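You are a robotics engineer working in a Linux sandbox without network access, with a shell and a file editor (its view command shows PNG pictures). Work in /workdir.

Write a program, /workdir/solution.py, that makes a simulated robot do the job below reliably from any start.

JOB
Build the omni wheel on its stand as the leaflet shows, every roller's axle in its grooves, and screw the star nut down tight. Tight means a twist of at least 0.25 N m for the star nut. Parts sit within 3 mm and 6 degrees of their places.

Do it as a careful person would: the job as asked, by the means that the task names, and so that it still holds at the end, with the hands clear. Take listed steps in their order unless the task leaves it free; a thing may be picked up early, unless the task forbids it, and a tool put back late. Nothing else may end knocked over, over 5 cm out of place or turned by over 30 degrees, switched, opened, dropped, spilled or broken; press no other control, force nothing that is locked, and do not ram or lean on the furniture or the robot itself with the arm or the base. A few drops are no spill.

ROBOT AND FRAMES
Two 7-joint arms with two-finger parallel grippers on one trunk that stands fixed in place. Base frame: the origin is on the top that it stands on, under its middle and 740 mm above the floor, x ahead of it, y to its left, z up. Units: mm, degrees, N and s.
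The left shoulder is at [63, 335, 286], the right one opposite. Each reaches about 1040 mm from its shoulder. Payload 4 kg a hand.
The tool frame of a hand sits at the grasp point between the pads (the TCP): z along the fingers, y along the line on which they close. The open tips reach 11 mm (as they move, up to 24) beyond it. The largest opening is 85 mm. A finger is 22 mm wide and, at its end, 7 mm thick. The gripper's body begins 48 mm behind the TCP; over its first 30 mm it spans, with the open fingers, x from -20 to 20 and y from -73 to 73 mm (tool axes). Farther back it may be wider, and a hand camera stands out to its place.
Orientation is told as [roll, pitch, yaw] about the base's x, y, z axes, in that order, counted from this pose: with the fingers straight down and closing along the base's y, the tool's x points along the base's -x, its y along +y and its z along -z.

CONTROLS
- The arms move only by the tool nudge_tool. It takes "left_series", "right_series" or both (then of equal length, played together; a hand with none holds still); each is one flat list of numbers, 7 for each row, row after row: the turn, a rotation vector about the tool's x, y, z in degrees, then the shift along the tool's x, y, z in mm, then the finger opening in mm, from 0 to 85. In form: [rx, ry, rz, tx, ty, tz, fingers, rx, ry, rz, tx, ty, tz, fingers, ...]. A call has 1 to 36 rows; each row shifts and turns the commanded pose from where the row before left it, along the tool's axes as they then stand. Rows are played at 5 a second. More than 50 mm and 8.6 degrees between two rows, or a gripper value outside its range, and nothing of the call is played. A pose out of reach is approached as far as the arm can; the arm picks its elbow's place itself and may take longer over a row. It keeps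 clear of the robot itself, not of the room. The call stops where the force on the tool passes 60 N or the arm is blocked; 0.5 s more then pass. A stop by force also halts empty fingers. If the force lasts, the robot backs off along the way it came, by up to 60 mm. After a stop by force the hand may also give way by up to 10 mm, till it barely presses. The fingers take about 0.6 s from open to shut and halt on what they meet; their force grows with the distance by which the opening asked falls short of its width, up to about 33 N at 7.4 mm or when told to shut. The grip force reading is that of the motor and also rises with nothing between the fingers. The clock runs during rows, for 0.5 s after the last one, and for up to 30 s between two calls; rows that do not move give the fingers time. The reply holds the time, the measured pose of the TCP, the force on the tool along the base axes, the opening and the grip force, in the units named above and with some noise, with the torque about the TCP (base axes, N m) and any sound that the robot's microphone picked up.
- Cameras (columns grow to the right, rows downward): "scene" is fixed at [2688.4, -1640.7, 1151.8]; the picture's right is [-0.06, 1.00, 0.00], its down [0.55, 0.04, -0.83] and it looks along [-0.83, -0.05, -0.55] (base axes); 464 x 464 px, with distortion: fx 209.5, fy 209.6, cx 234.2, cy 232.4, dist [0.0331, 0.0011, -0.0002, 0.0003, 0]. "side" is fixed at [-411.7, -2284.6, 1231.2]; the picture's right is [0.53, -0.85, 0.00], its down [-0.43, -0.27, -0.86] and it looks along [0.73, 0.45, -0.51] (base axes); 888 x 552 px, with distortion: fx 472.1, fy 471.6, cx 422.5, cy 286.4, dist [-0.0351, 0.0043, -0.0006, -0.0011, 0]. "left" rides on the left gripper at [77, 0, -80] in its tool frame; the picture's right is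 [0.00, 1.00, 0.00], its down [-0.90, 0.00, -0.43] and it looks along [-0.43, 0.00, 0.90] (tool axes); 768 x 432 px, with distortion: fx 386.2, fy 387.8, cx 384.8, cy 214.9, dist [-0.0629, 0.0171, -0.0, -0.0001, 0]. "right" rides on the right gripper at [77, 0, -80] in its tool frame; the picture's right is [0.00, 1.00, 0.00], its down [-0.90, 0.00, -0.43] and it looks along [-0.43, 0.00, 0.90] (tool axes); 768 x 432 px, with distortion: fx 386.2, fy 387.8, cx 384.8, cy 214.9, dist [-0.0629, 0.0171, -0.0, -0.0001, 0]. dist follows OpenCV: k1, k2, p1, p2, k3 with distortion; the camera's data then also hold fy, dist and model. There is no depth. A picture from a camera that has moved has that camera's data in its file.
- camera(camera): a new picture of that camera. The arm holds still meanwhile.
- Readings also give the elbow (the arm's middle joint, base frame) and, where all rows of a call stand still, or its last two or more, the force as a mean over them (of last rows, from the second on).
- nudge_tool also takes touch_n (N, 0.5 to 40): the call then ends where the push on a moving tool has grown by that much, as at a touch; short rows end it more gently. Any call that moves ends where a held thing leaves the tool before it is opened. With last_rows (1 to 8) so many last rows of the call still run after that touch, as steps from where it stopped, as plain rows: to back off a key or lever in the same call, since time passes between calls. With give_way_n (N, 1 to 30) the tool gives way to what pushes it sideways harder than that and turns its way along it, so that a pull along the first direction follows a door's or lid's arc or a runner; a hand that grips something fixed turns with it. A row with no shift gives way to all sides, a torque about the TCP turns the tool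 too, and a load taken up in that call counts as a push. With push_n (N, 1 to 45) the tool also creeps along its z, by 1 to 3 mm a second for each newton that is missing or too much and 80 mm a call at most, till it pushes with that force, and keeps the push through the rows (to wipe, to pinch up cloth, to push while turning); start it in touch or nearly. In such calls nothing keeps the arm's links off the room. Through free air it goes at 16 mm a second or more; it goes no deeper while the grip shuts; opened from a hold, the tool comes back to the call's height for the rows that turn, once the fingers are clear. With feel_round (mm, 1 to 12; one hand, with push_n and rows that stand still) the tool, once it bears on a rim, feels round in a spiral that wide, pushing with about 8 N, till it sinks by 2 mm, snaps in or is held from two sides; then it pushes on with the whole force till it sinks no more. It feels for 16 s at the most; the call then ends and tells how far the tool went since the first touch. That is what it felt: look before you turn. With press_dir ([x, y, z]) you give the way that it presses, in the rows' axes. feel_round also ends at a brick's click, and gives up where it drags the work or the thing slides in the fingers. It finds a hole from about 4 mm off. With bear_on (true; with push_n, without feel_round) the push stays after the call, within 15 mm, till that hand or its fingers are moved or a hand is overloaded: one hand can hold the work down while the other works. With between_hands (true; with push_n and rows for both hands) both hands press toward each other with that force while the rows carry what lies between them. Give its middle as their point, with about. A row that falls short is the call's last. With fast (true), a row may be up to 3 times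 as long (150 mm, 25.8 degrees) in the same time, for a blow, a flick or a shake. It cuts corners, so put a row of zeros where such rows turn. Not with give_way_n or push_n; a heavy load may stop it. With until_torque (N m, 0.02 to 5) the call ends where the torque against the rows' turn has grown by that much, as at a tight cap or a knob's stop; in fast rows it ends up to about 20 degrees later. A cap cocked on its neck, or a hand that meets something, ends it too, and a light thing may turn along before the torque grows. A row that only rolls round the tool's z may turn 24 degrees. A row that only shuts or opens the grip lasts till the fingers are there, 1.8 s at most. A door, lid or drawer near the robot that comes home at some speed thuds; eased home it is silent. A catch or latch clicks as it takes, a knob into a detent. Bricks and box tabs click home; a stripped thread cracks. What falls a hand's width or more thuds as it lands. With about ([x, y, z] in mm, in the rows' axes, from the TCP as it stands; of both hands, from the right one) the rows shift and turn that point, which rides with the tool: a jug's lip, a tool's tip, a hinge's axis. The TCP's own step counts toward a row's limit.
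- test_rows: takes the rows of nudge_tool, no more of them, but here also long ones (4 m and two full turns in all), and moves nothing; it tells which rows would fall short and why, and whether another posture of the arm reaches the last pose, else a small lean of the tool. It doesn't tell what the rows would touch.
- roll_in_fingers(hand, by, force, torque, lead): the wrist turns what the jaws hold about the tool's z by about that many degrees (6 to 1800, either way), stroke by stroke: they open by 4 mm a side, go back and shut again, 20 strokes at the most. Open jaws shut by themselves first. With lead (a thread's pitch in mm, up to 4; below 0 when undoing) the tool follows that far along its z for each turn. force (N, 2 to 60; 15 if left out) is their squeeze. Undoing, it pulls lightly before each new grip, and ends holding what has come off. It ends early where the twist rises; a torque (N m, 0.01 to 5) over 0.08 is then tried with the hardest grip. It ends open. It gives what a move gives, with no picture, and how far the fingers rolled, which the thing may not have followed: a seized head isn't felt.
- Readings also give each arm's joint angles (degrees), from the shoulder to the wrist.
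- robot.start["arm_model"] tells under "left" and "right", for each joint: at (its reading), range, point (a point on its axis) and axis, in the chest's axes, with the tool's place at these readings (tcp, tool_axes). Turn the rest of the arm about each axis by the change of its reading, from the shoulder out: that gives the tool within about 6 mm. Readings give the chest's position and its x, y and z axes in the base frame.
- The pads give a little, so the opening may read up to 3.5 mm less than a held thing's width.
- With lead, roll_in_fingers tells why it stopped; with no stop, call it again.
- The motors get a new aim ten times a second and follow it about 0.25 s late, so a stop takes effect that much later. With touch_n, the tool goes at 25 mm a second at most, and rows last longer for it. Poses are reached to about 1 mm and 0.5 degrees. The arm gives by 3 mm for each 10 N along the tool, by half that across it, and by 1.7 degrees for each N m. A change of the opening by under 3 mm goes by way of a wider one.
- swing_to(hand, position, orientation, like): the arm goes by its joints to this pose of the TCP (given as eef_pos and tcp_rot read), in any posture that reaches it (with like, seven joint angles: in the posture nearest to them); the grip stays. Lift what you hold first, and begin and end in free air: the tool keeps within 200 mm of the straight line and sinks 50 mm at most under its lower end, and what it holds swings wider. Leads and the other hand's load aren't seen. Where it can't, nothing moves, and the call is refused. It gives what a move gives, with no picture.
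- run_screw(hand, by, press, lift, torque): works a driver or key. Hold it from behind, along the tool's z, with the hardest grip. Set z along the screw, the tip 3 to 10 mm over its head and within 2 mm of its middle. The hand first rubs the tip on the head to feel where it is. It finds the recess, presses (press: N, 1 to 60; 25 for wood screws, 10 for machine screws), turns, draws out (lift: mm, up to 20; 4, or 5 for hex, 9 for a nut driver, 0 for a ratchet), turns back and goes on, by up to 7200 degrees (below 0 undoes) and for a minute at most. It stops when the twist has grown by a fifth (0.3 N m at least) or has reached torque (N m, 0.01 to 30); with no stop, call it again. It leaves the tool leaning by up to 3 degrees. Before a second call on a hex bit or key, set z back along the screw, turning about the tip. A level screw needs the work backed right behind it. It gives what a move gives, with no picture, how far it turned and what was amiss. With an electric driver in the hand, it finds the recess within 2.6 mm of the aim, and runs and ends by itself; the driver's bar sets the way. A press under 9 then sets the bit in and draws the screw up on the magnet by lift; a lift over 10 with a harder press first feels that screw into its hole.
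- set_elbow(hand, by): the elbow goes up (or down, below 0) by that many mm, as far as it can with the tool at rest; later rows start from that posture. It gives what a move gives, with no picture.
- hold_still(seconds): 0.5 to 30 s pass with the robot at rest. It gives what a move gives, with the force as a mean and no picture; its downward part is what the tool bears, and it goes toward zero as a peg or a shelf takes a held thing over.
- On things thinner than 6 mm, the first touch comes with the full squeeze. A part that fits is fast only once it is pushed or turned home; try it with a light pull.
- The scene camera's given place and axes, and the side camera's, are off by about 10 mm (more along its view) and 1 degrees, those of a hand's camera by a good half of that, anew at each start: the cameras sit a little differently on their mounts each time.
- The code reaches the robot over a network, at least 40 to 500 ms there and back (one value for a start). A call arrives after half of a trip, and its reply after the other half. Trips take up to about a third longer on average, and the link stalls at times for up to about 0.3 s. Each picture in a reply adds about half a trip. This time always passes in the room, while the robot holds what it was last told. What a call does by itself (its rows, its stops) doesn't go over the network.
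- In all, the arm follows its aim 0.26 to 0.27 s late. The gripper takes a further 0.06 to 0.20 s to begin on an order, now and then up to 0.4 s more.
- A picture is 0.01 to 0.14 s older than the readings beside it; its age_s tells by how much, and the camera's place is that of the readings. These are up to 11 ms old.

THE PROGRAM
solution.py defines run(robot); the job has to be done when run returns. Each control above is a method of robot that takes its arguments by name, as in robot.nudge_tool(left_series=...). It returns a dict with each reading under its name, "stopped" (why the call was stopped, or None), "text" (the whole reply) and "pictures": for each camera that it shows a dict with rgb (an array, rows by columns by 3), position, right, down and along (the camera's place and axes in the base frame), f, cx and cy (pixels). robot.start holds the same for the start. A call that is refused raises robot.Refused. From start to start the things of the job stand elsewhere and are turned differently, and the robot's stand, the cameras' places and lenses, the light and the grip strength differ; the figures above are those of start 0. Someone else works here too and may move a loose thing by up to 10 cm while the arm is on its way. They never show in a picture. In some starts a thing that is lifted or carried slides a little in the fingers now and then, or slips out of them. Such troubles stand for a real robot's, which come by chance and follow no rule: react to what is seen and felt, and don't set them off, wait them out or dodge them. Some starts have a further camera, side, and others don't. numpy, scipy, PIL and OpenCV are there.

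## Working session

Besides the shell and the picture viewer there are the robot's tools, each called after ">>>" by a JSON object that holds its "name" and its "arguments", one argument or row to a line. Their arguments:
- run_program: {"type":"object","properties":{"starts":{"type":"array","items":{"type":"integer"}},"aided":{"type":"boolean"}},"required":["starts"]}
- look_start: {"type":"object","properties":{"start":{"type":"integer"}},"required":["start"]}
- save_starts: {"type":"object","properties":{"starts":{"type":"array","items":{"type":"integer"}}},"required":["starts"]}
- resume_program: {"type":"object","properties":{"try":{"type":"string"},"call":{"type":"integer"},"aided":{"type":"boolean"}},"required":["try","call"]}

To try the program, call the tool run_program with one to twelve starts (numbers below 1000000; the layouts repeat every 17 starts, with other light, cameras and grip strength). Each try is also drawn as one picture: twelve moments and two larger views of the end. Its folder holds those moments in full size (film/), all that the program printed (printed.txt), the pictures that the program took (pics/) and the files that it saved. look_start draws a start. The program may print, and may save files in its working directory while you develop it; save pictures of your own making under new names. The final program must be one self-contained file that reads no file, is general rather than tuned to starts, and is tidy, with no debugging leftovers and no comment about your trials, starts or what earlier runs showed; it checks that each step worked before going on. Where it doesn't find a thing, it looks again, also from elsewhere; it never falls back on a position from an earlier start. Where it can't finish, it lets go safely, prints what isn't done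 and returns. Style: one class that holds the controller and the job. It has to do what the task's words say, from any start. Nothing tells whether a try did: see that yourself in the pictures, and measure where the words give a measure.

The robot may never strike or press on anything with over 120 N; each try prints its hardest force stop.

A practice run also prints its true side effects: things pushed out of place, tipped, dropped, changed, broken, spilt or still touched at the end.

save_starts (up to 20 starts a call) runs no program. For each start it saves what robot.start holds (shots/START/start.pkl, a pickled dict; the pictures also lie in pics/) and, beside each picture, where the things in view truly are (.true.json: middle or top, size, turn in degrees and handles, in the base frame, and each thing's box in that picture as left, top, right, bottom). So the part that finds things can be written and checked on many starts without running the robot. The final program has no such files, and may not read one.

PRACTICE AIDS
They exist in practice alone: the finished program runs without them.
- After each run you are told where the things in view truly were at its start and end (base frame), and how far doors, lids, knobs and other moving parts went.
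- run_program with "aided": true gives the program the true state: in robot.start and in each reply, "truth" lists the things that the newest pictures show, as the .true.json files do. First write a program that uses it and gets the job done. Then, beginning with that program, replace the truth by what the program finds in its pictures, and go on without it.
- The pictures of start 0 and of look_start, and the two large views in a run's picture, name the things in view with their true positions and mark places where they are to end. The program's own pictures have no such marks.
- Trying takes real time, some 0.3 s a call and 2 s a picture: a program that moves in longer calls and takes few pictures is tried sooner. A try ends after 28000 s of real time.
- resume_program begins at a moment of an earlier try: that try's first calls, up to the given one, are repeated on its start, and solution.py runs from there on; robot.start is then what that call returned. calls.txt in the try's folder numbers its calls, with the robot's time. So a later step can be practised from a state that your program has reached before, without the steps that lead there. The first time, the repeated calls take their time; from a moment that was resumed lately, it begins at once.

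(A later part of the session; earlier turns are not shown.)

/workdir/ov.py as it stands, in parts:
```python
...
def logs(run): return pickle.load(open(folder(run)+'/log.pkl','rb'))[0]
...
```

```bash
cd /workdir && cat dev/tail.py mk.py lg.py sm.py ov.py mos.py dev/e2.py; ls runs; nproc; free -g | head -2
```

```text
# ---- development tail
import pickle, time, traceback, base64, sys
np.set_printoptions(precision=1, suppress=True, linewidth=200)
LOG = []; N = [0]; OUT = open('log.txt', 'w')
def say(*a): print(*a, file=OUT, flush=True)
def P(p): return f"{p[:3,3]} h{heading(p[:3,0]):.1f} t{min(tilt(p),180-tilt(p)):.1f}"
class Spy:
    def __init__(s, r): s.r = r; s.start = r.start; s.Refused = r.Refused
    def __getattr__(s, k):
        f = getattr(s.r, k)
        def g(**kw):
            r = f(**kw); N[0] += 1
            if k != 'camera' and 'right_eef_pos' in r:
                ex = [l for l in r['text'].split('\n') if not l.startswith(('t:', 'left_', 'right_', 'chest', "right joints allow", "left joints allow"))]
                o = {a: b for a, b in kw.items() if 'series' not in a and k != 'swing_to'}
                n = len(kw.get('right_series', kw.get('left_series', []))) // 7
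                say(f"  {N[0]} {k[:5]}{n} {o or ''} t{r['t']} {r['right_eef_pos']} {r['right_tcp_rot']} F{r['right_wrist_force']} M{r['right_moment']} w{r['right_grip_width']} q{np.round(r['right_joint angles']).astype(int).tolist()}", r['stopped'] or '', ex or '')
            else: say(f"  {N[0]} {k}", r['text'][:200] if k != 'camera' else '')
            return r
        return g
_fit = fit
def fit(part, guess, spread, views, mount, others=(), *a, **k):
    r = _fit(part, guess, spread, views, mount, others, *a, **k)
    d = inv(guess) @ r.pose
    if r.support > .45 or a[:1] != (0,): say(f"    fit {part.name} {P(r.pose)} d{d[:3,3]}{rot_vector(d)} s{r.support:.2f}" + (f" mount {r.mount[:3,3]} {rot_vector(r.mount).round(2).tolist()}" if len(views) > 1 else ''))
    LOG.append(dict(n=views[-1].n, part=part.name, guess=guess, pose=r.pose, mount=r.mount, support=r.support, hand=views[-1].hand, opening=views[-1].opening, spread=spread, others=[(o.name, p) for o, p in others], a=a))
    return r
_look = WheelBuilder.look
def look(self):
    v = _look(self); v.n = N[0]; return v
WheelBuilder.look = look
PARTS = {p.name: p for p in (STAND, BOTTOM, MIDDLE, TOP, NUT, ROLLER)}
def freeze(b):
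    def f(i): return None if i is None else {**vars(i), 'part': i.part.name}
    return dict(mount=b.mount, bench=b.bench, stand=b.stand, held=f(b.held), loose=[f(i) for i in b.loose], built=[f(i) for i in b.built], opening=dict(b.opening), camera_on_hand=b.camera_on_hand, shoulder=b.shoulder, links=b.links)
def thaw(robot, s):
    b = WheelBuilder.__new__(WheelBuilder); b.robot = robot; b.reading = robot.start
    def f(i): return None if i is None else Record(**{**i, 'part': PARTS[i['part']]})
    vars(b).update(s); b.held = f(s['held']); b.loose = [f(i) for i in s['loose']]; b.built = [f(i) for i in s['built']]
    return b
STATES = {}
def traced(name):
    f = getattr(WheelBuilder, name)
    def g(self, *a, **k):
        say(f"{name} {[getattr(x, 'name', None) or getattr(getattr(x, 'part', None), 'name', None) or (x if np.isscalar(x) else '') for x in a]} at call {N[0]}")
        STATES[N[0]] = pickle.dumps(freeze(self))
        r = f(self, *a, **k)
        if isinstance(r, (bool, np.bool_)): say(f"{name} -> {r}")
        return r
    setattr(WheelBuilder, name, g)
for _n in dir(WheelBuilder):
    if _n.startswith(('add_', 'find_', 'survey', 'fetch', 'grasp', 'let_go', 'screw', 'insert', 'seat_', 'put_', 'recover', 'lower', 'inspect')): traced(_n)
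_run = run
def run(robot):
    t = time.time(); c = time.process_time()
    try:
        if STATE: N[0] = CALL; main(thaw(Spy(robot), pickle.loads(base64.b64decode(STATE))))
        elif main: main(WheelBuilder(Spy(robot)))
        else: _run(Spy(robot))
    except Exception: print(traceback.format_exc()[-1500:]); say(traceback.format_exc())
    pickle.dump((LOG, STATES), open('log.pkl', 'wb')); print('calls', N[0], 'real', round(time.time() - t), 'cpu', round(time.process_time() - c))
main = STATE = None
"""mk.py final | dev [experiment.py [run call]]"""
import sys,pickle,base64,glob
s=open('src/a_vision.py').read()+open('src/b_robot.py').read()
if sys.argv[1]!='final':
    s+=open('dev/tail.py').read()
    if len(sys.argv)>2: s+=open(sys.argv[2]).read()
    if len(sys.argv)>3:
        f=glob.glob(f'runs/{sys.argv[3]}*/**/log.pkl',recursive=True)[0]; c=int(sys.argv[4])
        s+=f"\nCALL={c}\nSTATE={base64.b64encode(pickle.load(open(f,'rb'))[1][c])!r}\n"
compile(s,'solution.py','exec'); open('solution.py','w').write(s)
import sys,glob,re
f=glob.glob(f'runs/{sys.argv[1]}*/**/log.txt',recursive=True)[0]
a=int(sys.argv[2]) if len(sys.argv)>2 else 0; b=int(sys.argv[3]) if len(sys.argv)>3 else 10**6
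opt=sys.argv[4] if len(sys.argv)>4 else ''
n=0
for l in open(f):
    m=re.match(r'  (\d+) ',l)
    if m: n=int(m.group(1))
    m2=re.search(r'at call (\d+)',l)
    if m2: n=int(m2.group(1))
    if a<=n<=b:
        if 'q' not in opt: l=re.sub(r' q\[.*?\]','',l)
        if 'm' not in opt: l=re.sub(r' M\[.*?\]','',l)
        if 'n' in opt and m and 'touch' not in l.split(']')[-1] and not l.rstrip().endswith("']"): continue
        if 'camera' in l and m and 'c' not in opt: continue
        l=re.sub(r"'(hardest press|stops so far|the left upper)[^']*',? ?",'',l).replace('[]','').replace('stopped in row 1 (right hand): ',''); l=re.sub('; the commanded.*','',l)
        l=re.sub(r' +',' ',l.replace(', ',' ').replace('[ ','[').replace("'",'')).rstrip()
        print(l[:260])
"""compact summary of a run: notable lines only"""
import sys,glob,re,ast
for run in sys.argv[1:]:
  for f in sorted(glob.glob(f'runs/{run}*/log.txt')):
    out=[]; step=''; press=''; last=-9
    for l in open(f):
        if 'at call' in l: step=l.split(' at call')[0].replace("'",'').replace('[','').replace(']','').replace(' plate','')
        m=re.match(r'  (\d+) (\w+) (\{.*?\})? *t([\d.]+) (\[.*?\]) (\[.*?\]) F(\[.*?\]) M(\[.*?\]) w([\d.]+) q(\[.*?\])(.*)',l)
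        if m:
            F=ast.literal_eval(m.group(7)); q=ast.literal_eval(m.group(10)); rest=m.group(11).strip()
            p=re.search(r'hardest press[^:]*: (\d+)',rest); press=p.group(1) if p else press
            rest=re.sub(r"'(hardest press|stops so far|the left upper)[^']*',? ?",'',rest).replace('[]','').strip()
            rest=re.sub(r'stopped in row \d+ \(right hand\): |; the commanded.*','',rest)
            if 'changed by as much' in rest: rest='' if sum(x*x for x in F)<150 else 'touch'
            if sum(x*x for x in F)>150 or rest or abs(q[2])>30:
                n=int(m.group(1))
                if n-last>1 or rest: out.append(f"{n} {step[:18]} {m.group(2)} {m.group(5)} F{F} {q if abs(q[2])>30 else ''} {rest[:110]}".replace(', ',' '))
                last=n
        elif '-> False' in l or 'Error' in l or 'Unfinished' in l or 'Refused' in l: out.append(l.strip()[:150])
    print('==',f.split('/')[1],'press',press); print('\n'.join(out[:25]))
"""ov.py run n[:part[:k]] ... -> view/a.png : overlays of logged fits, cropped"""
import sys,glob,pickle,json,os; sys.path.insert(0,'/workdir/src')
from a_vision import *
PARTS={p.name:p for p in (STAND,BOTTOM,MIDDLE,TOP,NUT,ROLLER)}
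def folder(run): return os.path.dirname(glob.glob(f'/workdir/runs/{run}*/**/log.pkl',recursive=True)[0])
def logs(run): return pickle.load(open(folder(run)+'/log.pkl','rb'))[0]
def viewof(run,e):
    cams=[int(l.split()[0]) for l in open(folder(run)+'/log.txt') if l.split()[1:2]==['camera']]
    f=sorted(glob.glob(folder(run)+'/pics/*_right.png'),key=lambda n:int(os.path.basename(n).split('_')[0]))[-len(cams):][cams.index(e['n'])]
    p=json.load(open(f[:-4]+'.json')); p['rgb']=cv2.imread(f)[:,:,::-1]
    v=make_view(p,e['hand'],e['opening']); v.raw=p['rgb']; return v
def draw(v,part,pose,mount,others,size=500,gamma=.7):
    cam=v.pose@mount; i=visible_edges(part,pose,v,cam,others); px=project(v,put(inv(cam)@pose,part.points[i]))
    al=project(v,put(inv(cam)@pose,part.points)); lo=np.clip(al.min(0),0,[768,432]); hi=np.clip(al.max(0),0,[768,432]); c=(lo+hi)/2; h=max(hi-lo)/2*1.15+22; k=size/(2*h)
    M=np.array([[k,0,-k*(c[0]-h)],[0,k,-k*(c[1]-h)]]); im=cv2.warpAffine(np.ascontiguousarray((255*(v.raw[:,:,::-1]/255)**gamma).astype(np.uint8)),M,(size,size),flags=cv2.INTER_CUBIC)
    for q in px@M[:,:2].T+M[:,2]: cv2.circle(im,tuple(np.round(q*16).astype(int)),16,(0,255,0),-1,cv2.LINE_AA,4)
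    return im
def sheet(ims,cols=3,out='/workdir/view/a.png'):
    while len(ims)%cols and len(ims)>cols: ims.append(ims[0]*0)
    cv2.imwrite(out,np.vstack([np.hstack(ims[i:i+cols]) for i in range(0,len(ims),cols)]))
if __name__=='__main__':
    ims=[]; run=sys.argv[1]
    for a in sys.argv[2:]:
        if a.startswith('r'): run=a[1:]; continue
        a=a.split(':'); es=[e for e in logs(run) if e['n']==int(a[0]) and (len(a)<2 or a[1] in e['part'])]
        e=es[int(a[2]) if len(a)>2 else 0]
        im=draw(viewof(run,e),PARTS[e['part']],e['pose'],e['mount'],[(PARTS[n],p) for n,p in e['others']],int(os.environ.get('S',420)))
        cv2.putText(im,f"{run} {e['n']} s{e['support']:.2f}",(4,14),0,.5,(255,255,0),1); ims.append(im)
    sheet(ims)
import sys,cv2,numpy as np
out=sys.argv[1]; cols=int(sys.argv[2]); sc=float(sys.argv[3]); rot=sys.argv[4]
ims=[]
for f in sys.argv[5:]:
    im=cv2.imread(f)
    if rot=='ccw': im=cv2.rotate(im,cv2.ROTATE_90_COUNTERCLOCKWISE)
    im=cv2.resize(im,None,fx=sc,fy=sc,interpolation=cv2.INTER_CUBIC if sc>1 else cv2.INTER_AREA)
    cv2.putText(im,f.split('/')[-1][:-4],(5,20),0,0.6,(0,255,0),2); ims.append(im)
h=max(i.shape[0] for i in ims); w=max(i.shape[1] for i in ims)
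ims=[cv2.copyMakeBorder(i,0,h-i.shape[0],0,w-i.shape[1],0) for i in ims]
while len(ims)%cols: ims.append(ims[0]*0)
cv2.imwrite(out,np.vstack([np.hstack(ims[i:i+cols]) for i in range(0,len(ims),cols)]))
def main(b):
    aside = frame([480, 250, 380], hand_axes(170, 0)); mirror=np.diag([1.0, -1.0, 1.0, 1.0])
    b.swing(aside, b.posture(mirror @ aside @ mirror)[0], "left")
    seat=b.next_seat(); b.let_go(56); b.built.append(Record(part=TOP,pose=b.refit(TOP,seat,b.look(),[1,1,4,2,2,3]).pose))
    b.fetch(NUT); say('held',P(b.held.pose))
    axis=b.built[-1].pose
    def hand_for(z,az=150):
        R=hand_axes(az,0); return frame(np.array([*axis[:2,3],z])-R@(b.held.pose[:3,3]*[1,0,1]),R)
    b.travel(hand_for(155)); b.settle(hand_for(143),[.5,.5,1,.6,.6,3])
    b.feel(hand_for(122),5); say('nut',P(b.hand()@b.held.pose))
    h=b.hand(); c=frame([*axis[:2,3],0]); b.play([c@turned(z=-a)@inv(c)@h for a in range(8,181,8)],rest=1,push_n=4,until_torque=.3); say('nut',P(b.hand()@b.held.pose))
    b.set_fingers(56); h=b.hand()
    b.settle(frame([*axis[:2,3],h[2,3]],hand_axes(heading(h[:3,0]),0)),[.4,.4,1,.5,.5,2])
    for k in range(5):
        b.reading=b.robot.roll_in_fingers(hand='right',by=720,lead=1.25,force=15,torque=.45); say(b.reading['text'][-400:].replace('\n','|'))
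        b.opening['right']=56
        r=b.refit(NUT,frame([*axis[:2,3],b.hand()[2,3]-27],rot([0,0,heading(b.hand()[:3,0])])),b.look(),[1,1,3,1,1,15])
        if 'twist' in b.reading['text'] and b.hand()[2,3]<148: break
002_start0
003_start7
004_start0
005_start0
006_start0
007_start0
008_start0
009_start0
009_start7
010_start0
010_start3
010_start7
010_start9
011_start0
012_start0
2
               total        used        free      shared  buff/cache   available
Mem:               3           0           3           0           0           3
```

```bash
cd /workdir && ls runs/010_start0 runs/010_start0/film | head -40; python3 sm.py 010; python3 lg.py 012 | cut -c1-220 | tail -40
```

```text
runs/010_start0:
calls.txt
film
film.png
log.pkl
log.txt
pics
printed.txt
solution.py

runs/010_start0/film:
00_0s.png
01_27s.png
02_69s.png
03_95s.png
04_125s.png
05_162s.png
06_212s.png
07_278s.png
08_345s.png
09_413s.png
10_515s.png
11_585s.png
== 010_start0 press 35
1  nudge8 [464.3 -567.3 309.2] F[0.3 -0.2 0.0] [-7 24 37 79 -14 81 -136] stopped in row 7 (left hand): the arm was blocked (upper arm on something outside)
85 grasp roller  nudge1 [511.2 -91.8 81.7] F[-1.0 0.3 2.4]  the held thing left the tool
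88 grasp roller  nudge2 [510.9 -91.6 81.5] F[-1.2 -0.9 12.5]  
grasp -> False
337 let_go 56 nudge6 [509.9 -97.0 181.0] F[-0.3 -0.6 0.6] [70 63 70 66 -24 91 -101] ['right hand out of reach approached as far as the arm can: row 3 (row 3: the arm would meet the other arm; s
== 010_start3 press 38
1  nudge11 [411.2 -496.2 331.8] F[-1.0 0.5 0.3] [12 13 47 91 -10 80 -144] stopped in row 10 (left hand): the arm was blocked (upper arm on something outside)
== 010_start7 press 60
1  nudge10 [437.0 -449.7 349.1] F[0.5 0.2 0.7] [25 15 57 87 -13 84 -148] stopped in row 9 (left hand): the arm was blocked (upper arm on something outside)
Refused: it found no way there; nothing moved
== 010_start9 press 53
1  nudge8 [429.2 -457.1 251.2] F[-0.5 0.0 -0.2] [23 20 57 102 -18 68 -141] stopped in row 7 (left hand): the arm was blocked (upper arm on something outside)
grasp -> False
grasp [star nut ] at call 343
 344 nudge3 t593.9 [517.3 -299.1 66.5] [0.5 -0.6 106.7] F[0.2 -0.5 -0.4] w57.4
 345 nudge1 {touch_n: 6} t595.9 [515.0 -296.3 29.9] [0.3 -1.0 106.7] F[0.1 -1.0 -0.1] w57.4
 346 nudge2 t596.9 [517.3 -298.2 28.2] [0.3 -1.0 106.2] F[0.6 -0.1 1.0] w57.4
 347 nudge3 t598.5 [517.3 -298.2 28.3] [0.3 -1.0 106.2] F[-0.3 -0.6 0.5] w39.8
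 348 nudge7 t600.4 [516.6 -298.1 130.7] [-0.1 -0.4 106.7] F[-0.3 -0.8 -0.6] w39.8
 fit star nut [516.6 -297.6 102.4] h46.7 t0.7 d[0.9 -0.9 -1. ][-0.4 -0.5 -0.4] s0.89
grasp -> True
held [0.4 -0. 28.2] h-120.0 t0.7
 350 nudge3 t601.9 [518.6 -299.5 225.6] [-0.1 -0.4 106.7] F[-0.5 0.8 -0.5] w39.8
 351 swing0 t612.9 [509.7 -137.6 224.6] [0.1 0.1 -30.1] F[0.9 -0.3 0.1] w39.8
 352 nudge4 t614.3 [508.8 -136.4 180.5] [0.1 0.1 -30.1] F[0.0 0.7 -0.4] w39.8
 353 nudge2 t615.2 [509.3 -137.1 173.1] [0.1 0.1 -30.1] F[0.9 0.1 -0.9] w39.8
 354 nudge2 t616.2 [509.2 -136.9 172.7] [-0.4 -0.2 -29.6] F[0.4 0.2 0.1] w39.8
 355 nudge2 t617.2 [510.3 -138.1 172.2] [0.1 0.1 -30.1] F[-0.4 0.4 0.0] w39.8
 356 nudge2 t618.2 [509.3 -137.0 172.1] [0.1 0.1 -30.1] F[-0.8 -0.4 0.0] w39.8
 357 nudge1 {touch_n: 5} t619.8 [509.6 -138.1 155.8] [0.3 0.0 -30.1] F[0.2 -0.5 1.0] w39.8 the force on the tool changed by as much as was asked
nut [509.3 -137.8 127.6] h-90.1 t0.5
 358 nudge23 {push_n: 4 until_torque: 0.3} t625.2 [510.1 -137.8 155.2] [0.5 0.1 153.9] F[0.1 -3.1 4.8] w39.8
nut [510.4 -138.2 127. ] h93.9 t0.5
 359 nudge3 t627.0 [510.1 -137.9 155.2] [0.5 0.2 153.9] F[-0.5 1.1 0.4] w56.0
 360 nudge2 t627.9 [508.0 -135.9 152.9] [0.5 0.2 153.9] F[0.2 0.6 0.8] w56.0
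 361 nudge2 t628.9 [508.1 -136.2 155.0] [0.5 0.2 153.9] F[0.8 -0.3 -0.6] w56.0
 362 nudge2 t629.9 [509.0 -136.6 154.5] [0.0 -0.1 153.9] F[0.8 0.3 -1.0] w56.0
 363 nudge2 t630.8 [509.1 -137.6 155.6] [0.0 -0.1 153.9] F[0.2 -0.1 0.1] w56.0
 364 roll_0 {hand: right by: 720 lead: 1.25 force: 15 torque: 0.45} t691.2 [510.0 -138.0 153.7] [-0.3 -0.7 153.7] F[0.1 -0.4 -0.6] w59.9 [fingers rolled: 720.0 strokes: 6]
e: [0.25 -0.03 -0.09]|right_moment: [0.01 0.0 0.01]|right_grip_width: 59.9|right_gripper_force: 0.1|right_joint angles: [33.9 33.6 18.0 91.3 -12.5 57.4 -38.2]|right_elbow: [256.8 -207.4 632.9]|chest position: [0.1 0.0 28
 fit star nut [510.1 -138.1 124.4] h-26.2 t0.5 d[1.2 -0.2 -2.3][-0. 0.5 0.1] s0.88
 366 roll_0 {hand: right by: 720 lead: 1.25 force: 15 torque: 0.45} t752.9 [509.4 -138.2 152.1] [-0.6 -0.8 152.9] F[0.0 0.0 0.2] w59.9 [fingers rolled: 720.0 strokes: 6]
ce: [0.0 -0.02 0.29]|right_moment: [0.04 0.02 0.01]|right_grip_width: 59.9|right_gripper_force: 0.0|right_joint angles: [32.1 33.3 15.2 91.7 -11.1 56.5 -40.2]|right_elbow: [258.5 -211.4 639.2]|chest position: [0.1 0.0 28
 fit star nut [510. -138.3 122. ] h-27.2 t0.5 d[1.2 -0.4 -3.1][0. 0.5 -0.1] s0.88
 368 roll_0 {hand: right by: 720 lead: 1.25 force: 15 torque: 0.45} t810.7 [509.3 -138.2 151.0] [-1.2 -1.3 168.1] F[-0.2 -0.6 -0.3] w59.9 the twist at the wrist rose to the torque asked for [fingers rolled: 564.0 strokes
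t_grip_width: 59.9|right_gripper_force: 0.1|right_joint angles: [28.4 33.3 10.2 91.4 -8.8 56.5 -26.9]|right_elbow: [267.8 -227.5 638.9]|chest position: [0.1 0.0 285.9]|chest axes: [[1.0 0.0 0.0] [0.0 1.0 0.0] [0.0 0.0 1.
 fit star nut [510.1 -137.9 119.8] h-12.4 t0.5 d[1. -0.3 -4.2][-0.1 0.5 -0.5] s0.86
 370 roll_0 {hand: right by: 720 lead: 1.25 force: 15 torque: 0.45} t823.3 [508.0 -137.8 150.8] [-0.8 -1.3 165.4] F[0.4 -0.4 0.3] w59.9 the twist at the wrist rose to the torque asked for [fingers rolled: 1.0 strokes: 2 
ght_grip_width: 59.9|right_gripper_force: 0.1|right_joint angles: [29.1 33.3 10.9 91.3 -8.8 56.7 -29.7]|right_elbow: [265.5 -220.0 638.2]|chest position: [0.1 0.0 285.9]|chest axes: [[1.0 0.0 0.0] [0.0 1.0 0.0] [0.0 0.0 
 fit star nut [510. -138.3 120.1] h-15.9 t0.4 d[1. -0.6 -3.7][-0.1 0.4 -1.3] s0.88
 372 roll_0 {hand: right by: 720 lead: 1.25 force: 15 torque: 0.45} t835.6 [507.8 -137.7 151.2] [-0.8 -1.4 161.5] F[0.8 0.0 0.3] w59.5 the twist at the wrist rose to the torque asked for [fingers rolled: 1.0 strokes: 2 s
ght_grip_width: 59.5|right_gripper_force: 0.0|right_joint angles: [29.6 33.3 11.6 91.4 -9.4 56.8 -33.1]|right_elbow: [267.6 -217.0 636.8]|chest position: [0.1 0.0 285.9]|chest axes: [[1.0 0.0 0.0] [0.0 1.0 0.0] [0.0 0.0 
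 fit star nut [510. -138.1 120.1] h-19.6 t0.4 d[1. -0.4 -4.1][-0.1 0.4 -1.1] s0.90
```

View /workdir/start0/pics/000_right.png

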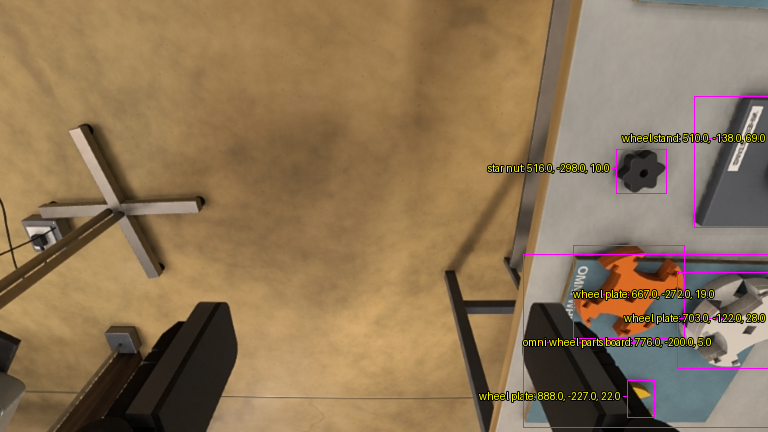

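```bash
cd /workdir && ls runs/010_start0/pics | head -12; python3 lg.py 010_start0 0 40 c | cut -c1-200 | head -70
```

```text
000_left.json
000_left.png
000_right.json
000_right.png
000_scene.json
000_scene.png
000_side.json
000_side.png
005_right.json
005_right.png
009_right.json
009_right.png
 1 nudge8 t3.6 [464.3 -567.3 309.2] [0.0 0.0 0.0] F[0.3 -0.2 0.0] w85.2 stopped in row 7 (left hand): the arm was blocked (upper arm on something outside)
find_stand at call 1
 2 swing0 {hand: right position: [527.3488822392351 -199.81054904350006 335.2164100939549] orientation: [0.0 25.0 -180.0] like: [21.893655896261475 8.343499028505718 0.0 97.64145210196281 11.665534914
 3 nudge4 t11.2 [527.2 -199.9 335.1] [-0.2 25.3 -179.7] F[0.5 0.2 -0.4] w85.2
 4 camera
 fit stand [512.1 -122.5 -4. ] h89.7 t0.5 d[-0.5 1.9 -4. ][0.2 0.5 2.5] s0.46
 fit stand [511.5 -127.2 0.8] h-0.0 t0.9 d[-0.5 0.8 0.8][0.8 0.5 -0. ] s0.50
 fit stand [510.4 -133.8 12.7] h-0.1 t0.5 d[0.4 -3.8 12.7][0.5 -0.1 -0.1] s0.94
 fit stand [510.4 -133.9 5.4] h89.9 t0.5 d[-1.9 -0.4 5.4][-0.2 -0.5 0.2] s0.93
 fit stand [510.5 -134. -2. ] h89.9 t0.5 d[0. -0.5 -2. ][-0.2 -0.4 0.2] s0.93
 fit stand [510.7 -134.2 -9. ] h89.9 t0.6 d[1.8 1.4 -9. ][-0.6 0. 0.2] s0.93
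 fit stand [510.7 -134.3 -16.3] h89.9 t0.7 d[ 3.7 -0.7 -16.3][-0.7 0.1 0.2] s0.93
 5 swing0 {hand: right position: [562.1376210257279 -133.91150909128228 233.9127979968] orientation: [0.0 0.0 -180.0] like: [21.830233790380817 34.73479769186002 0.0 71.58427010793666 0.0 73.680932200
 6 nudge4 t19.9 [561.9 -134.9 233.5] [0.1 0.0 -179.9] F[0.1 0.0 0.2] w85.2
 7 camera
 fit stand [509.6 -137.6 7.6] h-0.4 t1.1 d[-0.8 -3.8 -5.1][-0.6 -0.9 -0.3] s0.91 mount [-0.1 8.4 -2.2] [0.9 0.5 0.43]
 fit stand [510.6 -137.9 6.8] h-0.3 t1.3 d[1. -0.3 -0.8][-0.1 -0.2 0.1] s0.92 mount [-0.1 7.9 -2. ] [1.0 0.55 0.29]
 8 swing0 {hand: right position: [502.58562551814794 -180.398958422717 225.0] orientation: [0.0 0.0 80.00000000000001] like: [19.265403860207815 25.816623697925998 0.0 88.65597772134211 -2.89525174593
 9 nudge4 t28.0 [501.3 -179.4 210.7] [-0.1 0.0 79.9] F[0.6 0.2 0.4] w85.2
 10 camera
 fit stand [509.6 -137.7 3.3] h-0.2 t0.3 d[-1.1 0.1 -3.4][0.1 1. 0.1] s0.81 mount [0.2 2.1 1.6] [0.12 0.48 0.15]
 fit stand [509.5 -137.8 1.3] h-0.1 t0.1 d[-0.1 -0.1 -2.1][0.1 0.3 0.2] s0.88 mount [0.5 -0.6 3.4] [-0.21 0.45 -0.0]
 11 nudge1 t30.0 [500.5 -178.5 225.0] [-0.1 0.0 79.9] F[1.0 0.4 -0.9] w85.2
 12 swing0 {hand: right position: [515.7316947847029 -155.31843125616732 225.0] orientation: [0.0 20.0 -70.0] like: [9.283483349067351 30.549131701840075 0.0 84.37510905875914 -20.923119089871985 70.2
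 13 nudge4 t43.5 [515.5 -155.1 209.6] [0.1 20.3 -70.0] F[-0.3 0.5 0.2] w85.2
 14 camera
 fit stand [509.6 -137.8 -0.2] h0.0 t0.1 d[0.1 0. -1.4][0. 0. 0.1] s0.91 mount [0.2 -2. 4.8] [-0.34 0.48 -0.16]
 fit stand [509.6 -137.8 -0.4] h0.1 t0.1 d[-0. 0. -0.3][0. -0. 0.] s0.92 mount [0.4 -2.2 5. ] [-0.37 0.46 -0.2]
survey [] at call 14
 15 nudge1 t45.8 [515.0 -156.5 224.7] [0.1 20.2 -70.0] F[0.1 -0.2 0.4] w85.2
 16 swing0 {hand: right position: [527.3488822392351 -199.81054904350006 335.2164100939549] orientation: [0.0 25.0 -180.0] like: [21.893655896261475 8.343499028505718 0.0 97.64145210196281 11.66553491
 17 nudge4 t54.8 [528.4 -199.8 334.3] [0.1 24.7 -179.9] F[-2.0 -0.4 0.9] w85.2
 18 camera
 fit orange plate [666.6 -271.8 9.3] h69.5 t0.4 d[-0.3 1.3 4.3][-0.4 0.1 -1.4] s0.91
 fit white plate [703.3 -122. 8.8] h81.9 t0.4 d[-0.1 0.7 3.8][-0.4 0.1 -0.7] s0.88
 fit star nut [516.3 -296.7 10. ] h46.6 t8.4 d[-1. 0. 5.][-2.7 8. -1.2] s0.91
 fit star nut [579.7 31.2 16.8] h34.4 t9.3 d[-4.4 -8.9 11.8][-7.9 -4.8 -2. ] s0.54
 fit star nut [549.9 26.5 16.7] h38.4 t4.5 d[-4.8 -8.2 11.7][-3.8 2.5 2.5] s0.53
 fit roller [622.1 -253.4 40.4] h159.5 t0.5 d[3.7 -1.2 14.4][0.5 -0. 3.5] s0.85
 fit roller [512.9 -296.8 6.6] h46.0 t0.5 d[-4.9 -0.3 -19.4][-0.5 0. -2. ] s0.76
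 fit roller [583. 59.1 6.7] h7.1 t0.1 d[ 2.1 11. -19.3][-0.1 -0. 1.1] s0.46
 fit roller [542.3 51.8 7.9] h2.5 t0.1 d[ 0.4 9.8 -18.1][-0.1 -0. -3.5] s0.46
 fit roller [537.3 79.5 17.5] h9.6 t0.1 d[-0. 6.6 -8.5][0.1 -0. 3.6] s0.57
 fit roller [555.8 71.4 12. ] h44.5 t0.3 d[ 5.6 9.4 -14. ][0.3 0. -3.5] s0.51
 fit roller [583. 88. 6.5] h6.2 t0.2 d[ 2.2 10.8 -19.5][-0.2 -0. 0.2] s0.48
 fit roller [681.1 -157.6 32.5] h2.6 t0.2 d[-1.9 1.4 6.5][-0.2 -0. 2.6] s0.52
 19 swing0 {hand: right position: [727.3488822392351 -199.81054904350006 335.2164100939549] orientation: [0.0 25.0 -180.0] like: [14.156884682851093 34.75724164480774 0.0 58.15105113935182 6.666504319
 20 nudge4 t61.9 [727.1 -199.4 336.2] [-0.2 25.1 180.0] F[-0.2 -0.2 -0.4] w85.2
 21 camera
 fit orange plate [666.5 -272.4 9. ] h69.3 t0.7 d[1.6 0.1 4. ][0.6 0.3 -1.5] s0.87
 fit white plate [703.3 -122.8 9.8] h81.9 t0.2 d[-0.6 -1.4 4.8][-0.2 0.2 -0.7] s0.92
 fit yellow plate [888.1 -227.5 8. ] h67.6 t0.4 d[0.5 0.1 3. ][-0.4 -0.1 0.7] s0.84
 fit star nut [630.4 -255.8 3. ] h46.3 t11.5 d[2.4 -3.8 -2. ][-9.9 -5.9 -2.2] s0.53
 fit star nut [533.3 -284.9 2.9] h26.9 t9.5 d[3.2 2.9 -2.1][3.7 -8.8 -2.8] s0.49
 fit star nut [686.2 -229.8 23.1] h9.5 t3.9 d[3.8 2.5 18.1][3.7 1.3 -2.5] s0.48
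 fit roller [625.6 -256.9 22.3] h166.2 t0.2 d[-0.2 1.9 -3.7][-0.2 -0. 4.2] s0.60
 fit roller [680.8 -232.3 19.7] h63.1 t0.1 d[-0.3 2.3 -6.3][-0.1 -0. -2.9] s0.56
 fit roller [530.8 -283. 26.1] h18.5 t0.5 d[-4. 1.3 0.1][0.5 0. 0.5] s0.56
 22 swing0 {hand: right position: [237.34888223923508 -209.81054904350006 335.2164100939549] orientation: [0.0 25.0 -180.0] like: [69.40797023046726 -24.716385498656297 0.0 124.32596784763577 24.48316
 23 nudge4 t70.3 [237.4 -209.7 335.0] [0.0 25.0 -179.9] F[0.7 0.4 -0.3] w85.2
 24 camera
 fit roller [302.2 -247.6 30.2] h90.8 t1.8 d[0.4 0.8 4.2][1.8 -0. 0.8] s0.93
 fit roller [303.6 -188. 30.7] h91.0 t1.4 d[0. 0.4 4.7][1.4 0. 1. ] s0.90
 fit roller [202.2 -185.6 29. ] h90.4 t0.5 d[-0.6 -2.2 3. ][-0.5 -0. 0.4] s0.95
 fit roller [200.9 -245.5 29.3] h90.8 t0.4 d[0.5 -1.9 3.3][-0.4 0. 0.8] s0.96
 fit roller [304.2 -129.6 35.7] h91.0 t1.3 d[-2.6 1.8 9.7][1.3 0. 1. ] s0.77
 fit roller [300.3 -305.6 35.5] h87.6 t1.3 d[2.4 0.7 9.5][1.3 -0. -2.4] s0.85
 fit roller [204. -126.3 30.9] h90.3 t0.5 d[-1.3 -2. 4.9][-0.5 -0. 0.3] s0.82
 fit roller [199.6 -305.2 29. ] h90.5 t0.4 d[0.8 -1.6 3. ][-0.4 -0. 0.5] s0.92
 fit roller [494.9 -284.2 28.9] h4.9 t0.0 d[1.9 4.8 2.9][-0. 0. 4.9] s0.53
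```

View /workdir/runs/010_start0/film.png

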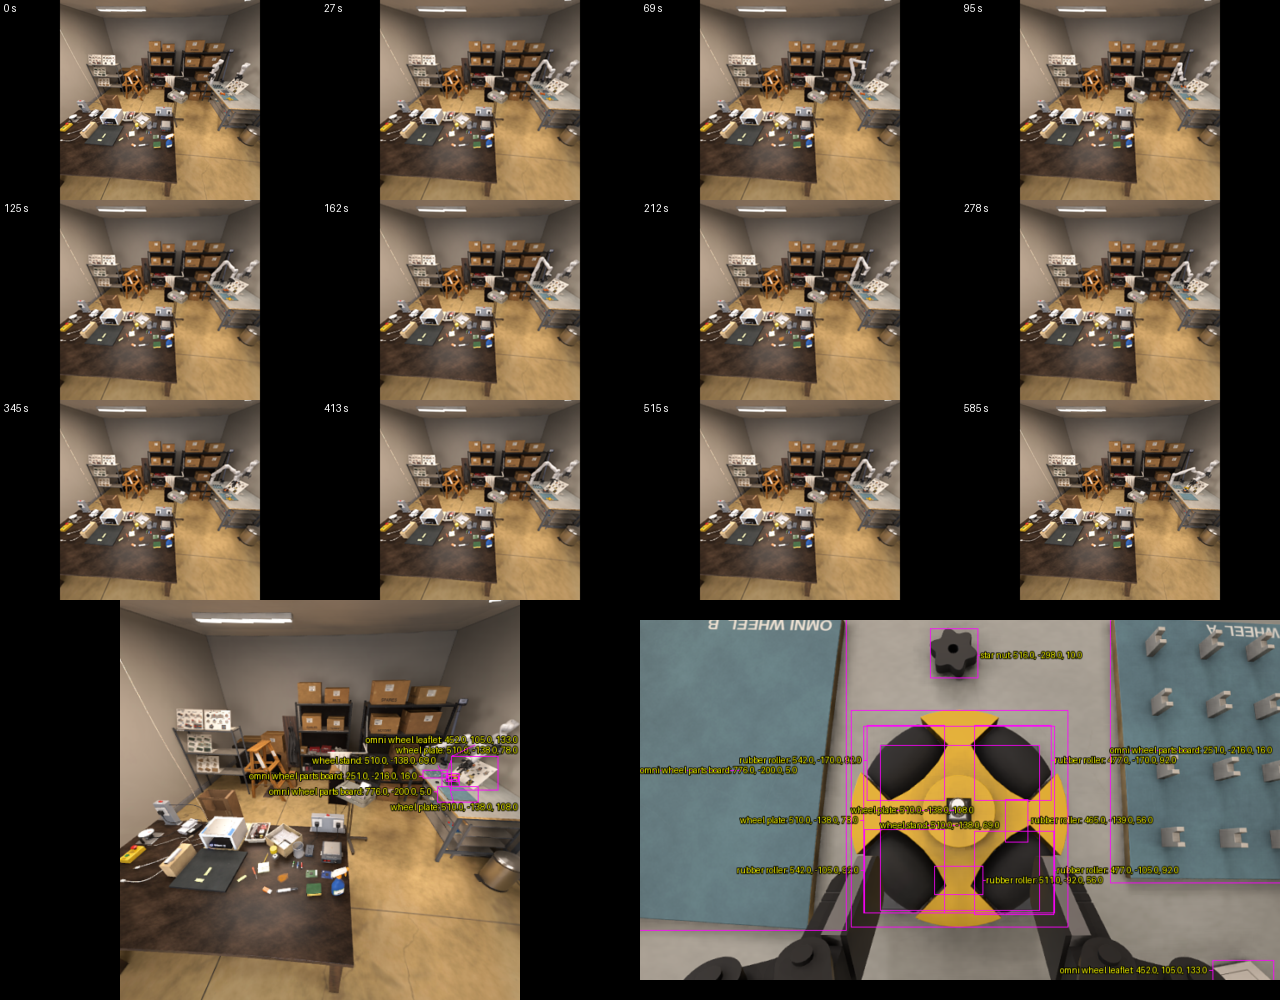

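```bash
cd /workdir && python3 lg.py 010_start0 25 135 | grep -v swing | cut -c1-190
```

```text
 26 nudge6 t86.2 [649.1 -315.4 106.9] [0.2 29.9 -110.3] F[0.5 0.6 -0.8] w74.0
 fit orange plate [666.5 -272.2 9.3] h69.5 t0.1 d[-0.3 -0. -0. ][0.4 -0.2 -0. ] s0.97
grasp [orange plate ] at call 27
 28 nudge3 t87.7 [660.2 -295.3 68.2] [0.3 30.1 -110.5] F[-0.9 0.0 -0.7] w74.0
 29 nudge1 {touch_n: 6} t89.7 [664.5 -277.6 34.5] [0.3 30.1 -110.5] F[-0.6 0.8 -0.3] w74.0
 30 nudge3 t91.3 [664.3 -277.7 35.0] [0.0 30.0 -110.7] F[-1.1 0.1 3.8] w59.3
 31 nudge7 t93.2 [647.5 -319.4 127.0] [-0.1 30.0 -110.7] F[0.5 -0.6 -2.2] w59.3
 fit orange plate [649.2 -314.2 100.8] h69.4 t0.0 d[-0.2 0. -0. ][-0.2 0. -0.1] s1.00
grasp -> True
 33 nudge3 t94.8 [648.7 -319.8 225.2] [-0.1 30.1 -110.7] F[-0.1 -0.2 -0.9] w59.3
 35 nudge5 t98.1 [508.4 -143.1 179.9] [-0.7 30.0 -90.3] F[0.0 -0.2 -1.8] w59.3
 fit orange plate [508.1 -137.7 154. ] h90.1 t0.6 d[-0. 0. 0.1][0. 0.2 0. ] s0.98
 37 nudge2 t99.3 [509.8 -144.3 169.8] [-0.1 30.0 -90.0] F[-0.2 0.6 -0.5] w59.3
 38 nudge1 {touch_n: 6} t100.8 [510.0 -141.4 145.8] [-0.2 30.5 -90.0] F[-0.5 0.7 0.0] w59.3
 39 nudge2 t101.8 [510.5 -143.5 144.3] [-0.2 30.5 -90.0] F[0.5 -0.4 -1.6] w59.3
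 40 nudge2 t102.8 [509.6 -143.6 144.8] [-0.2 30.5 -90.0] F[0.1 0.0 0.0] w59.3
 42 nudge1 {touch_n: 8} t103.9 [510.2 -144.0 133.9] [-0.1 30.0 -90.5] F[0.3 -0.1 -1.2] w59.3
 44 nudge2 {touch_n: 12} t106.8 [510.3 -143.8 80.1] [-0.4 30.1 -90.0] F[-2.2 1.9 1.2] w59.3
 46 nudge1 {touch_n: 8} t108.1 [510.4 -143.8 67.3] [-0.1 30.1 -89.8] F[-2.5 3.3 7.1] w59.3
let_go [74] at call 47
 48 nudge3 t110.4 [510.4 -143.8 67.2] [-0.2 30.0 -89.9] F[-0.3 0.9 0.0] w74.0
 49 nudge6 t112.2 [509.8 -185.9 134.0] [-0.1 30.0 -89.9] F[0.6 0.6 0.0] w74.0
 fit orange plate [510. -138.2 41.4] h90.2 t0.1 d[-0.5 -0.4 0.7][-0.1 0. 0.1] s0.99
 51 nudge3 t113.8 [508.8 -188.4 226.8] [0.0 30.1 -90.0] F[-0.2 0.2 1.3] w74.0
 53 nudge5 t116.7 [523.0 -171.1 166.0] [0.2 24.7 -69.9] F[-0.1 -0.2 0.4] w74.0
 fit orange plate [510.1 -138.2 41.4] h90.2 t0.1 d[-0. -0.1 0. ][-0. -0. 0.] s0.91
 fit orange plate [510.1 -138.2 41.4] h90.2 t0.1 d[0. 0. -0.][-0. 0. -0.] s0.91
 55 nudge2 t118.2 [522.5 -171.4 224.9] [0.3 24.6 -69.9] F[0.4 -1.0 -0.6] w74.0
 57 nudge5 t126.4 [522.1 -133.5 180.3] [-0.2 0.3 -159.9] F[-0.2 0.0 0.7] w74.0
 fit orange plate [510. -138.2 41.4] h90.2 t0.1 d[0.1 0. 0. ][-0.1 0. 0. ] s0.91 mount [0.2 -2.5 5.1] [-0.42 0.47 -0.21]
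 fit orange plate [510. -138.2 41.4] h90.2 t0.2 d[-0. -0. 0.][-0. 0. 0.] s0.91 mount [0.1 -2.5 5.1] [-0.43 0.49 -0.21]
 59 nudge2 t128.3 [522.5 -132.6 225.3] [-0.2 0.3 -159.8] F[0.0 0.3 -0.8] w74.0
 61 nudge5 t136.1 [510.2 -151.0 183.1] [0.1 -0.1 89.9] F[0.5 -0.2 0.2] w74.0
 fit orange plate [510.3 -138.3 42.3] h90.3 t0.1 d[-0.1 -0.3 0.9][0.1 0. 0.1] s0.90 mount [0.4 -2.5 4.1] [-0.46 0.48 -0.34]
 fit orange plate [510.3 -138.3 42.4] h90.4 t0.1 d[-0. -0. 0.1][0. -0. 0.1] s0.90 mount [0.3 -2.6 4. ] [-0.48 0.48 -0.39]
 63 nudge1 t138.0 [508.6 -150.8 227.1] [0.0 -0.1 89.9] F[1.0 -0.3 -0.8] w74.0
 65 nudge5 t152.2 [497.1 -130.8 183.0] [-0.1 0.1 -30.0] F[-0.5 0.4 0.9] w74.0
 fit orange plate [510.3 -138.3 42.3] h90.3 t0.1 d[0. 0. -0.1][0. 0. -0.1] s0.90 mount [0.3 -2.6 4.1] [-0.49 0.49 -0.29]
 fit orange plate [510.3 -138.3 42.3] h90.2 t0.1 d[-0. 0. 0.][0. 0. -0.1] s0.90 mount [0.4 -2.6 4.1] [-0.49 0.47 -0.23]
add_rollers [0] at call 66
add_roller [orange plate 0] at call 66
fetch [roller] at call 66
 67 nudge2 t158.1 [497.8 -130.1 225.6] [0.0 0.1 -30.0] F[1.2 0.1 -0.4] w76.1
 69 nudge6 t164.2 [307.6 -130.1 133.9] [-1.3 0.1 -89.1] F[-0.2 -0.4 -0.6] w76.1
 fit roller [305.6 -126.5 31.3] h89.6 t0.9 d[3.1 -1.6 -4.4][-2.1 0. -1.5] s0.85
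grasp [roller ] at call 70
 71 nudge3 t165.6 [305.8 -125.4 79.5] [0.7 -0.1 -90.2] F[-0.8 -0.2 0.5] w76.1
 72 nudge1 {touch_n: 6} t167.5 [304.1 -126.4 45.9] [1.2 -0.1 -90.1] F[0.2 -0.4 -0.8] w76.1
 73 nudge2 t168.5 [305.4 -126.6 46.0] [1.2 -0.1 -90.7] F[0.5 0.6 0.5] w76.1
 74 nudge2 t169.4 [304.4 -126.3 44.9] [0.7 -0.2 -90.7] F[0.3 -0.4 0.3] w76.1
 75 nudge3 t170.8 [304.8 -126.2 44.9] [0.7 -0.1 -90.7] F[0.1 -0.3 0.7] w61.9
 76 nudge7 t172.8 [302.5 -127.3 152.4] [0.8 0.0 -90.2] F[0.5 -0.5 0.0] w61.9
 fit roller [302.8 -128.6 137. ] h89.5 t0.3 d[-0.6 -0.1 -1.7][0.5 0. -0.3] s0.81
grasp -> True
 78 nudge2 t174.0 [302.3 -127.6 223.4] [0.8 0.0 -90.2] F[-0.6 0.7 -1.4] w61.9
 80 nudge6 t178.1 [510.4 -89.5 122.3] [0.4 -0.1 -89.1] F[-0.7 0.4 -1.5] w61.9
 fit roller [510.4 -90.4 107. ] h90.4 t0.3 d[0.1 0. 0.1][0.1 -0. -0.2] s0.84
 fit orange plate [510.3 -138.3 42.2] h90.2 t0.0 d[-0. -0. -0.1][0.1 -0. 0. ] s0.76
 82 nudge2 t179.3 [510.2 -90.4 96.6] [0.4 -0.1 -89.2] F[0.1 0.0 -0.5] w61.9
 83 nudge2 t180.3 [508.5 -91.8 94.2] [0.4 -0.1 -89.2] F[-1.0 1.1 -0.8] w61.9
 84 nudge2 t181.3 [509.6 -90.6 94.3] [0.9 0.5 -89.2] F[0.2 0.3 0.2] w61.9
 85 nudge1 {touch_n: 5} t182.7 [511.2 -91.8 81.7] [0.3 -0.1 -89.7] F[-1.0 0.3 2.4] w44.1 the held thing left the tool
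 86 nudge2 t183.6 [511.1 -91.8 81.6] [0.4 0.0 -89.7] F[-0.5 -0.2 6.0] w44.1
 87 nudge2 t184.6 [511.1 -91.6 81.5] [0.5 -0.1 -89.2] F[-0.7 -0.8 8.6] w44.1
 88 nudge2 t185.6 [510.9 -91.6 81.5] [0.7 0.0 -89.2] F[-1.2 -0.9 12.5] w44.1
 89 nudge2 t186.5 [510.8 -91.5 81.5] [0.8 0.1 -89.2] F[-0.2 -1.2 13.4] w44.1
 90 nudge2 t187.5 [510.8 -91.5 81.4] [0.8 0.1 -89.3] F[-1.5 -1.8 20.1] w44.1
 91 nudge2 t188.5 [510.9 -91.4 81.3] [0.8 0.0 -89.3] F[-2.2 -2.9 23.4] w44.1
 92 nudge2 t189.4 [510.8 -91.4 81.3] [0.9 0.1 -89.3] F[-2.4 -3.7 26.0] w44.1
 93 nudge2 t190.4 [510.9 -91.4 81.2] [0.9 0.1 -89.4] F[-1.8 -3.5 31.3] w44.1
 94 nudge2 t191.4 [511.2 -91.3 81.0] [1.0 0.1 -89.4] F[-3.0 -4.4 32.4] w44.1
 95 nudge2 t192.3 [511.3 -91.1 81.0] [0.8 -0.3 -89.5] F[-1.7 -3.5 34.0] w44.1
 96 nudge2 t193.3 [511.3 -91.1 80.9] [0.7 -0.3 -89.3] F[-3.2 -4.6 35.2] w44.1
 97 nudge2 t194.3 [511.2 -91.3 80.9] [0.8 0.2 -89.3] F[-0.3 -5.1 35.7] w44.1
let_go [70 70] at call 98
 99 nudge3 t196.9 [510.7 -91.3 81.5] [0.8 0.2 -89.3] F[0.0 0.1 0.4] w69.9
 100 nudge5 t198.5 [505.1 -92.4 130.9] [-0.2 0.1 -89.3] F[-0.2 0.4 -0.3] w69.9
 fit roller [510. -89.5 61.1] h90.0 t0.1 d[2.6 0.1 6.6][-0.1 -0. -0.2] s0.84
add_roller [orange plate 90] at call 101
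fetch [roller] at call 101
 102 nudge3 t202.1 [505.4 -90.2 222.9] [-0.1 0.2 -89.3] F[0.0 0.0 -0.1] w76.2
 104 nudge6 t214.0 [304.5 -231.6 127.7] [1.9 10.3 90.9] F[0.0 -0.3 -1.0] w76.2
 fit roller [302.4 -248.1 30.4] h89.0 t0.4 d[-0.5 -0.2 0.2][-1.4 -0. -1.8] s0.86
grasp [roller ] at call 105
 106 nudge3 t215.4 [305.8 -239.8 77.3] [0.6 9.7 89.3] F[0.1 0.0 -0.8] w76.2
 107 nudge1 {touch_n: 6} t217.3 [302.9 -245.8 44.1] [0.6 10.2 88.8] F[-0.6 0.5 -0.4] w76.2
 108 nudge3 t218.9 [303.0 -244.8 44.6] [0.5 10.2 88.9] F[0.4 -0.7 0.4] w62.0
 109 nudge7 t220.8 [303.3 -230.3 146.0] [0.4 10.1 89.1] F[-0.4 -0.2 -0.8] w62.0
 fit roller [303.1 -233.9 131.1] h-90.8 t10.1 d[0.5 -0.1 -0.6][0.4 0. 0. ] s0.90
grasp -> True
 111 nudge2 t222.1 [300.0 -231.6 226.4] [0.3 10.1 89.2] F[0.3 -0.5 -0.3] w62.0
 113 nudge6 t238.8 [465.7 -137.1 124.2] [0.5 0.0 0.3] F[0.6 -0.4 -0.4] w62.0
 fit roller [465. -136.9 108.8] h-179.6 t0.1 d[-0.1 -0. -0. ][-0. 0. 0.1] s0.89
 fit orange plate [510.2 -138.2 42.1] h90.1 t0.1 d[0.1 0.1 -0.1][-0. 0. -0.1] s0.77
 115 nudge2 t240.2 [465.5 -136.9 96.8] [0.4 -0.2 -0.2] F[0.3 -0.8 -0.9] w62.0
 116 nudge2 t241.2 [465.2 -138.3 93.5] [0.4 -0.1 -0.2] F[0.7 0.8 -1.1] w62.0
 117 nudge1 {touch_n: 5} t242.3 [464.7 -138.8 78.6] [0.2 0.3 0.2] F[-0.1 -0.3 2.2] w62.0
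let_go [70 70] at call 118
 119 nudge3 t244.0 [464.9 -138.6 77.9] [0.2 0.3 0.2] F[0.3 0.0 0.2] w70.1
 120 nudge5 t245.5 [465.4 -140.0 148.7] [0.2 0.3 0.2] F[0.0 1.0 -0.5] w70.1
 fit roller [463.1 -138.3 60.7] h179.9 t0.7 d[0.9 -0. 6.2][0.7 0. -0.3] s0.73
add_roller [orange plate 180] at call 121
fetch [roller] at call 121
 122 nudge2 t249.1 [466.9 -140.4 228.0] [0.2 0.3 0.2] F[0.4 0.1 0.2] w75.8
 124 nudge6 t266.0 [306.0 -169.7 127.2] [1.6 10.0 91.2] F[0.1 -0.1 -0.5] w75.8
 fit roller [303.8 -188.1 30.2] h88.9 t0.3 d[-0.2 -0.2 -0.5][-1.7 0. -2. ] s0.86
grasp [roller ] at call 125
 126 nudge3 t267.4 [302.4 -181.1 79.3] [-0.5 9.9 89.1] F[0.4 -0.3 -0.1] w75.8
 127 nudge1 {touch_n: 6} t269.4 [304.3 -185.9 43.6] [-0.3 10.1 88.7] F[-0.9 -0.7 -0.9] w75.8
 128 nudge3 t270.9 [304.3 -185.8 43.8] [-0.4 10.0 88.7] F[-0.5 -0.5 0.4] w62.3
 129 nudge7 t272.9 [304.2 -168.3 149.1] [-0.3 10.0 88.7] F[-0.7 -0.2 -0.4] w62.3
 fit roller [303.9 -170.6 134.7] h-91.2 t10.0 d[0.4 -0.1 -0.4][-0.4 -0. -0. ] s0.90
grasp -> True
 131 nudge2 t274.1 [302.2 -170.4 223.3] [-0.4 10.0 88.8] F[-0.4 -0.4 -0.4] w62.3
 133 nudge6 t278.1 [511.2 -183.7 123.1] [-0.4 0.1 90.3] F[-0.4 0.2 -0.2] w62.3
 fit roller [511.1 -183.8 108.8] h-89.6 t0.3 d[0. -0. 0.][-0.2 -0. 0.1] s0.87
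 fit orange plate [510. -138.2 42.2] h90.3 t0.0 d[-0.1 0.2 0.1][0.1 -0. 0.1] s0.69
 135 nudge2 t279.6 [510.8 -184.0 96.4] [-0.4 0.1 90.3] F[-0.2 0.0 -0.3] w62.3
```

```bash
cd /workdir && S=400 python3 ov.py 010_start0 121:roller 70:roller 114:orange r010_start3 $(python3 - <<'E'
import sys; sys.path.insert(0,'/workdir')
from ov import *
L=logs('010_start3')
es=[e for e in L if e['part']=='roller' and list(e['spread'][:3])==[3,3,5]]
print(' '.join(f"{e['n']}:roller" for e in [es[0],es[4],es[6]]))
E
); ls runs/010_start0/pics | wc -l
```

```text
162
```

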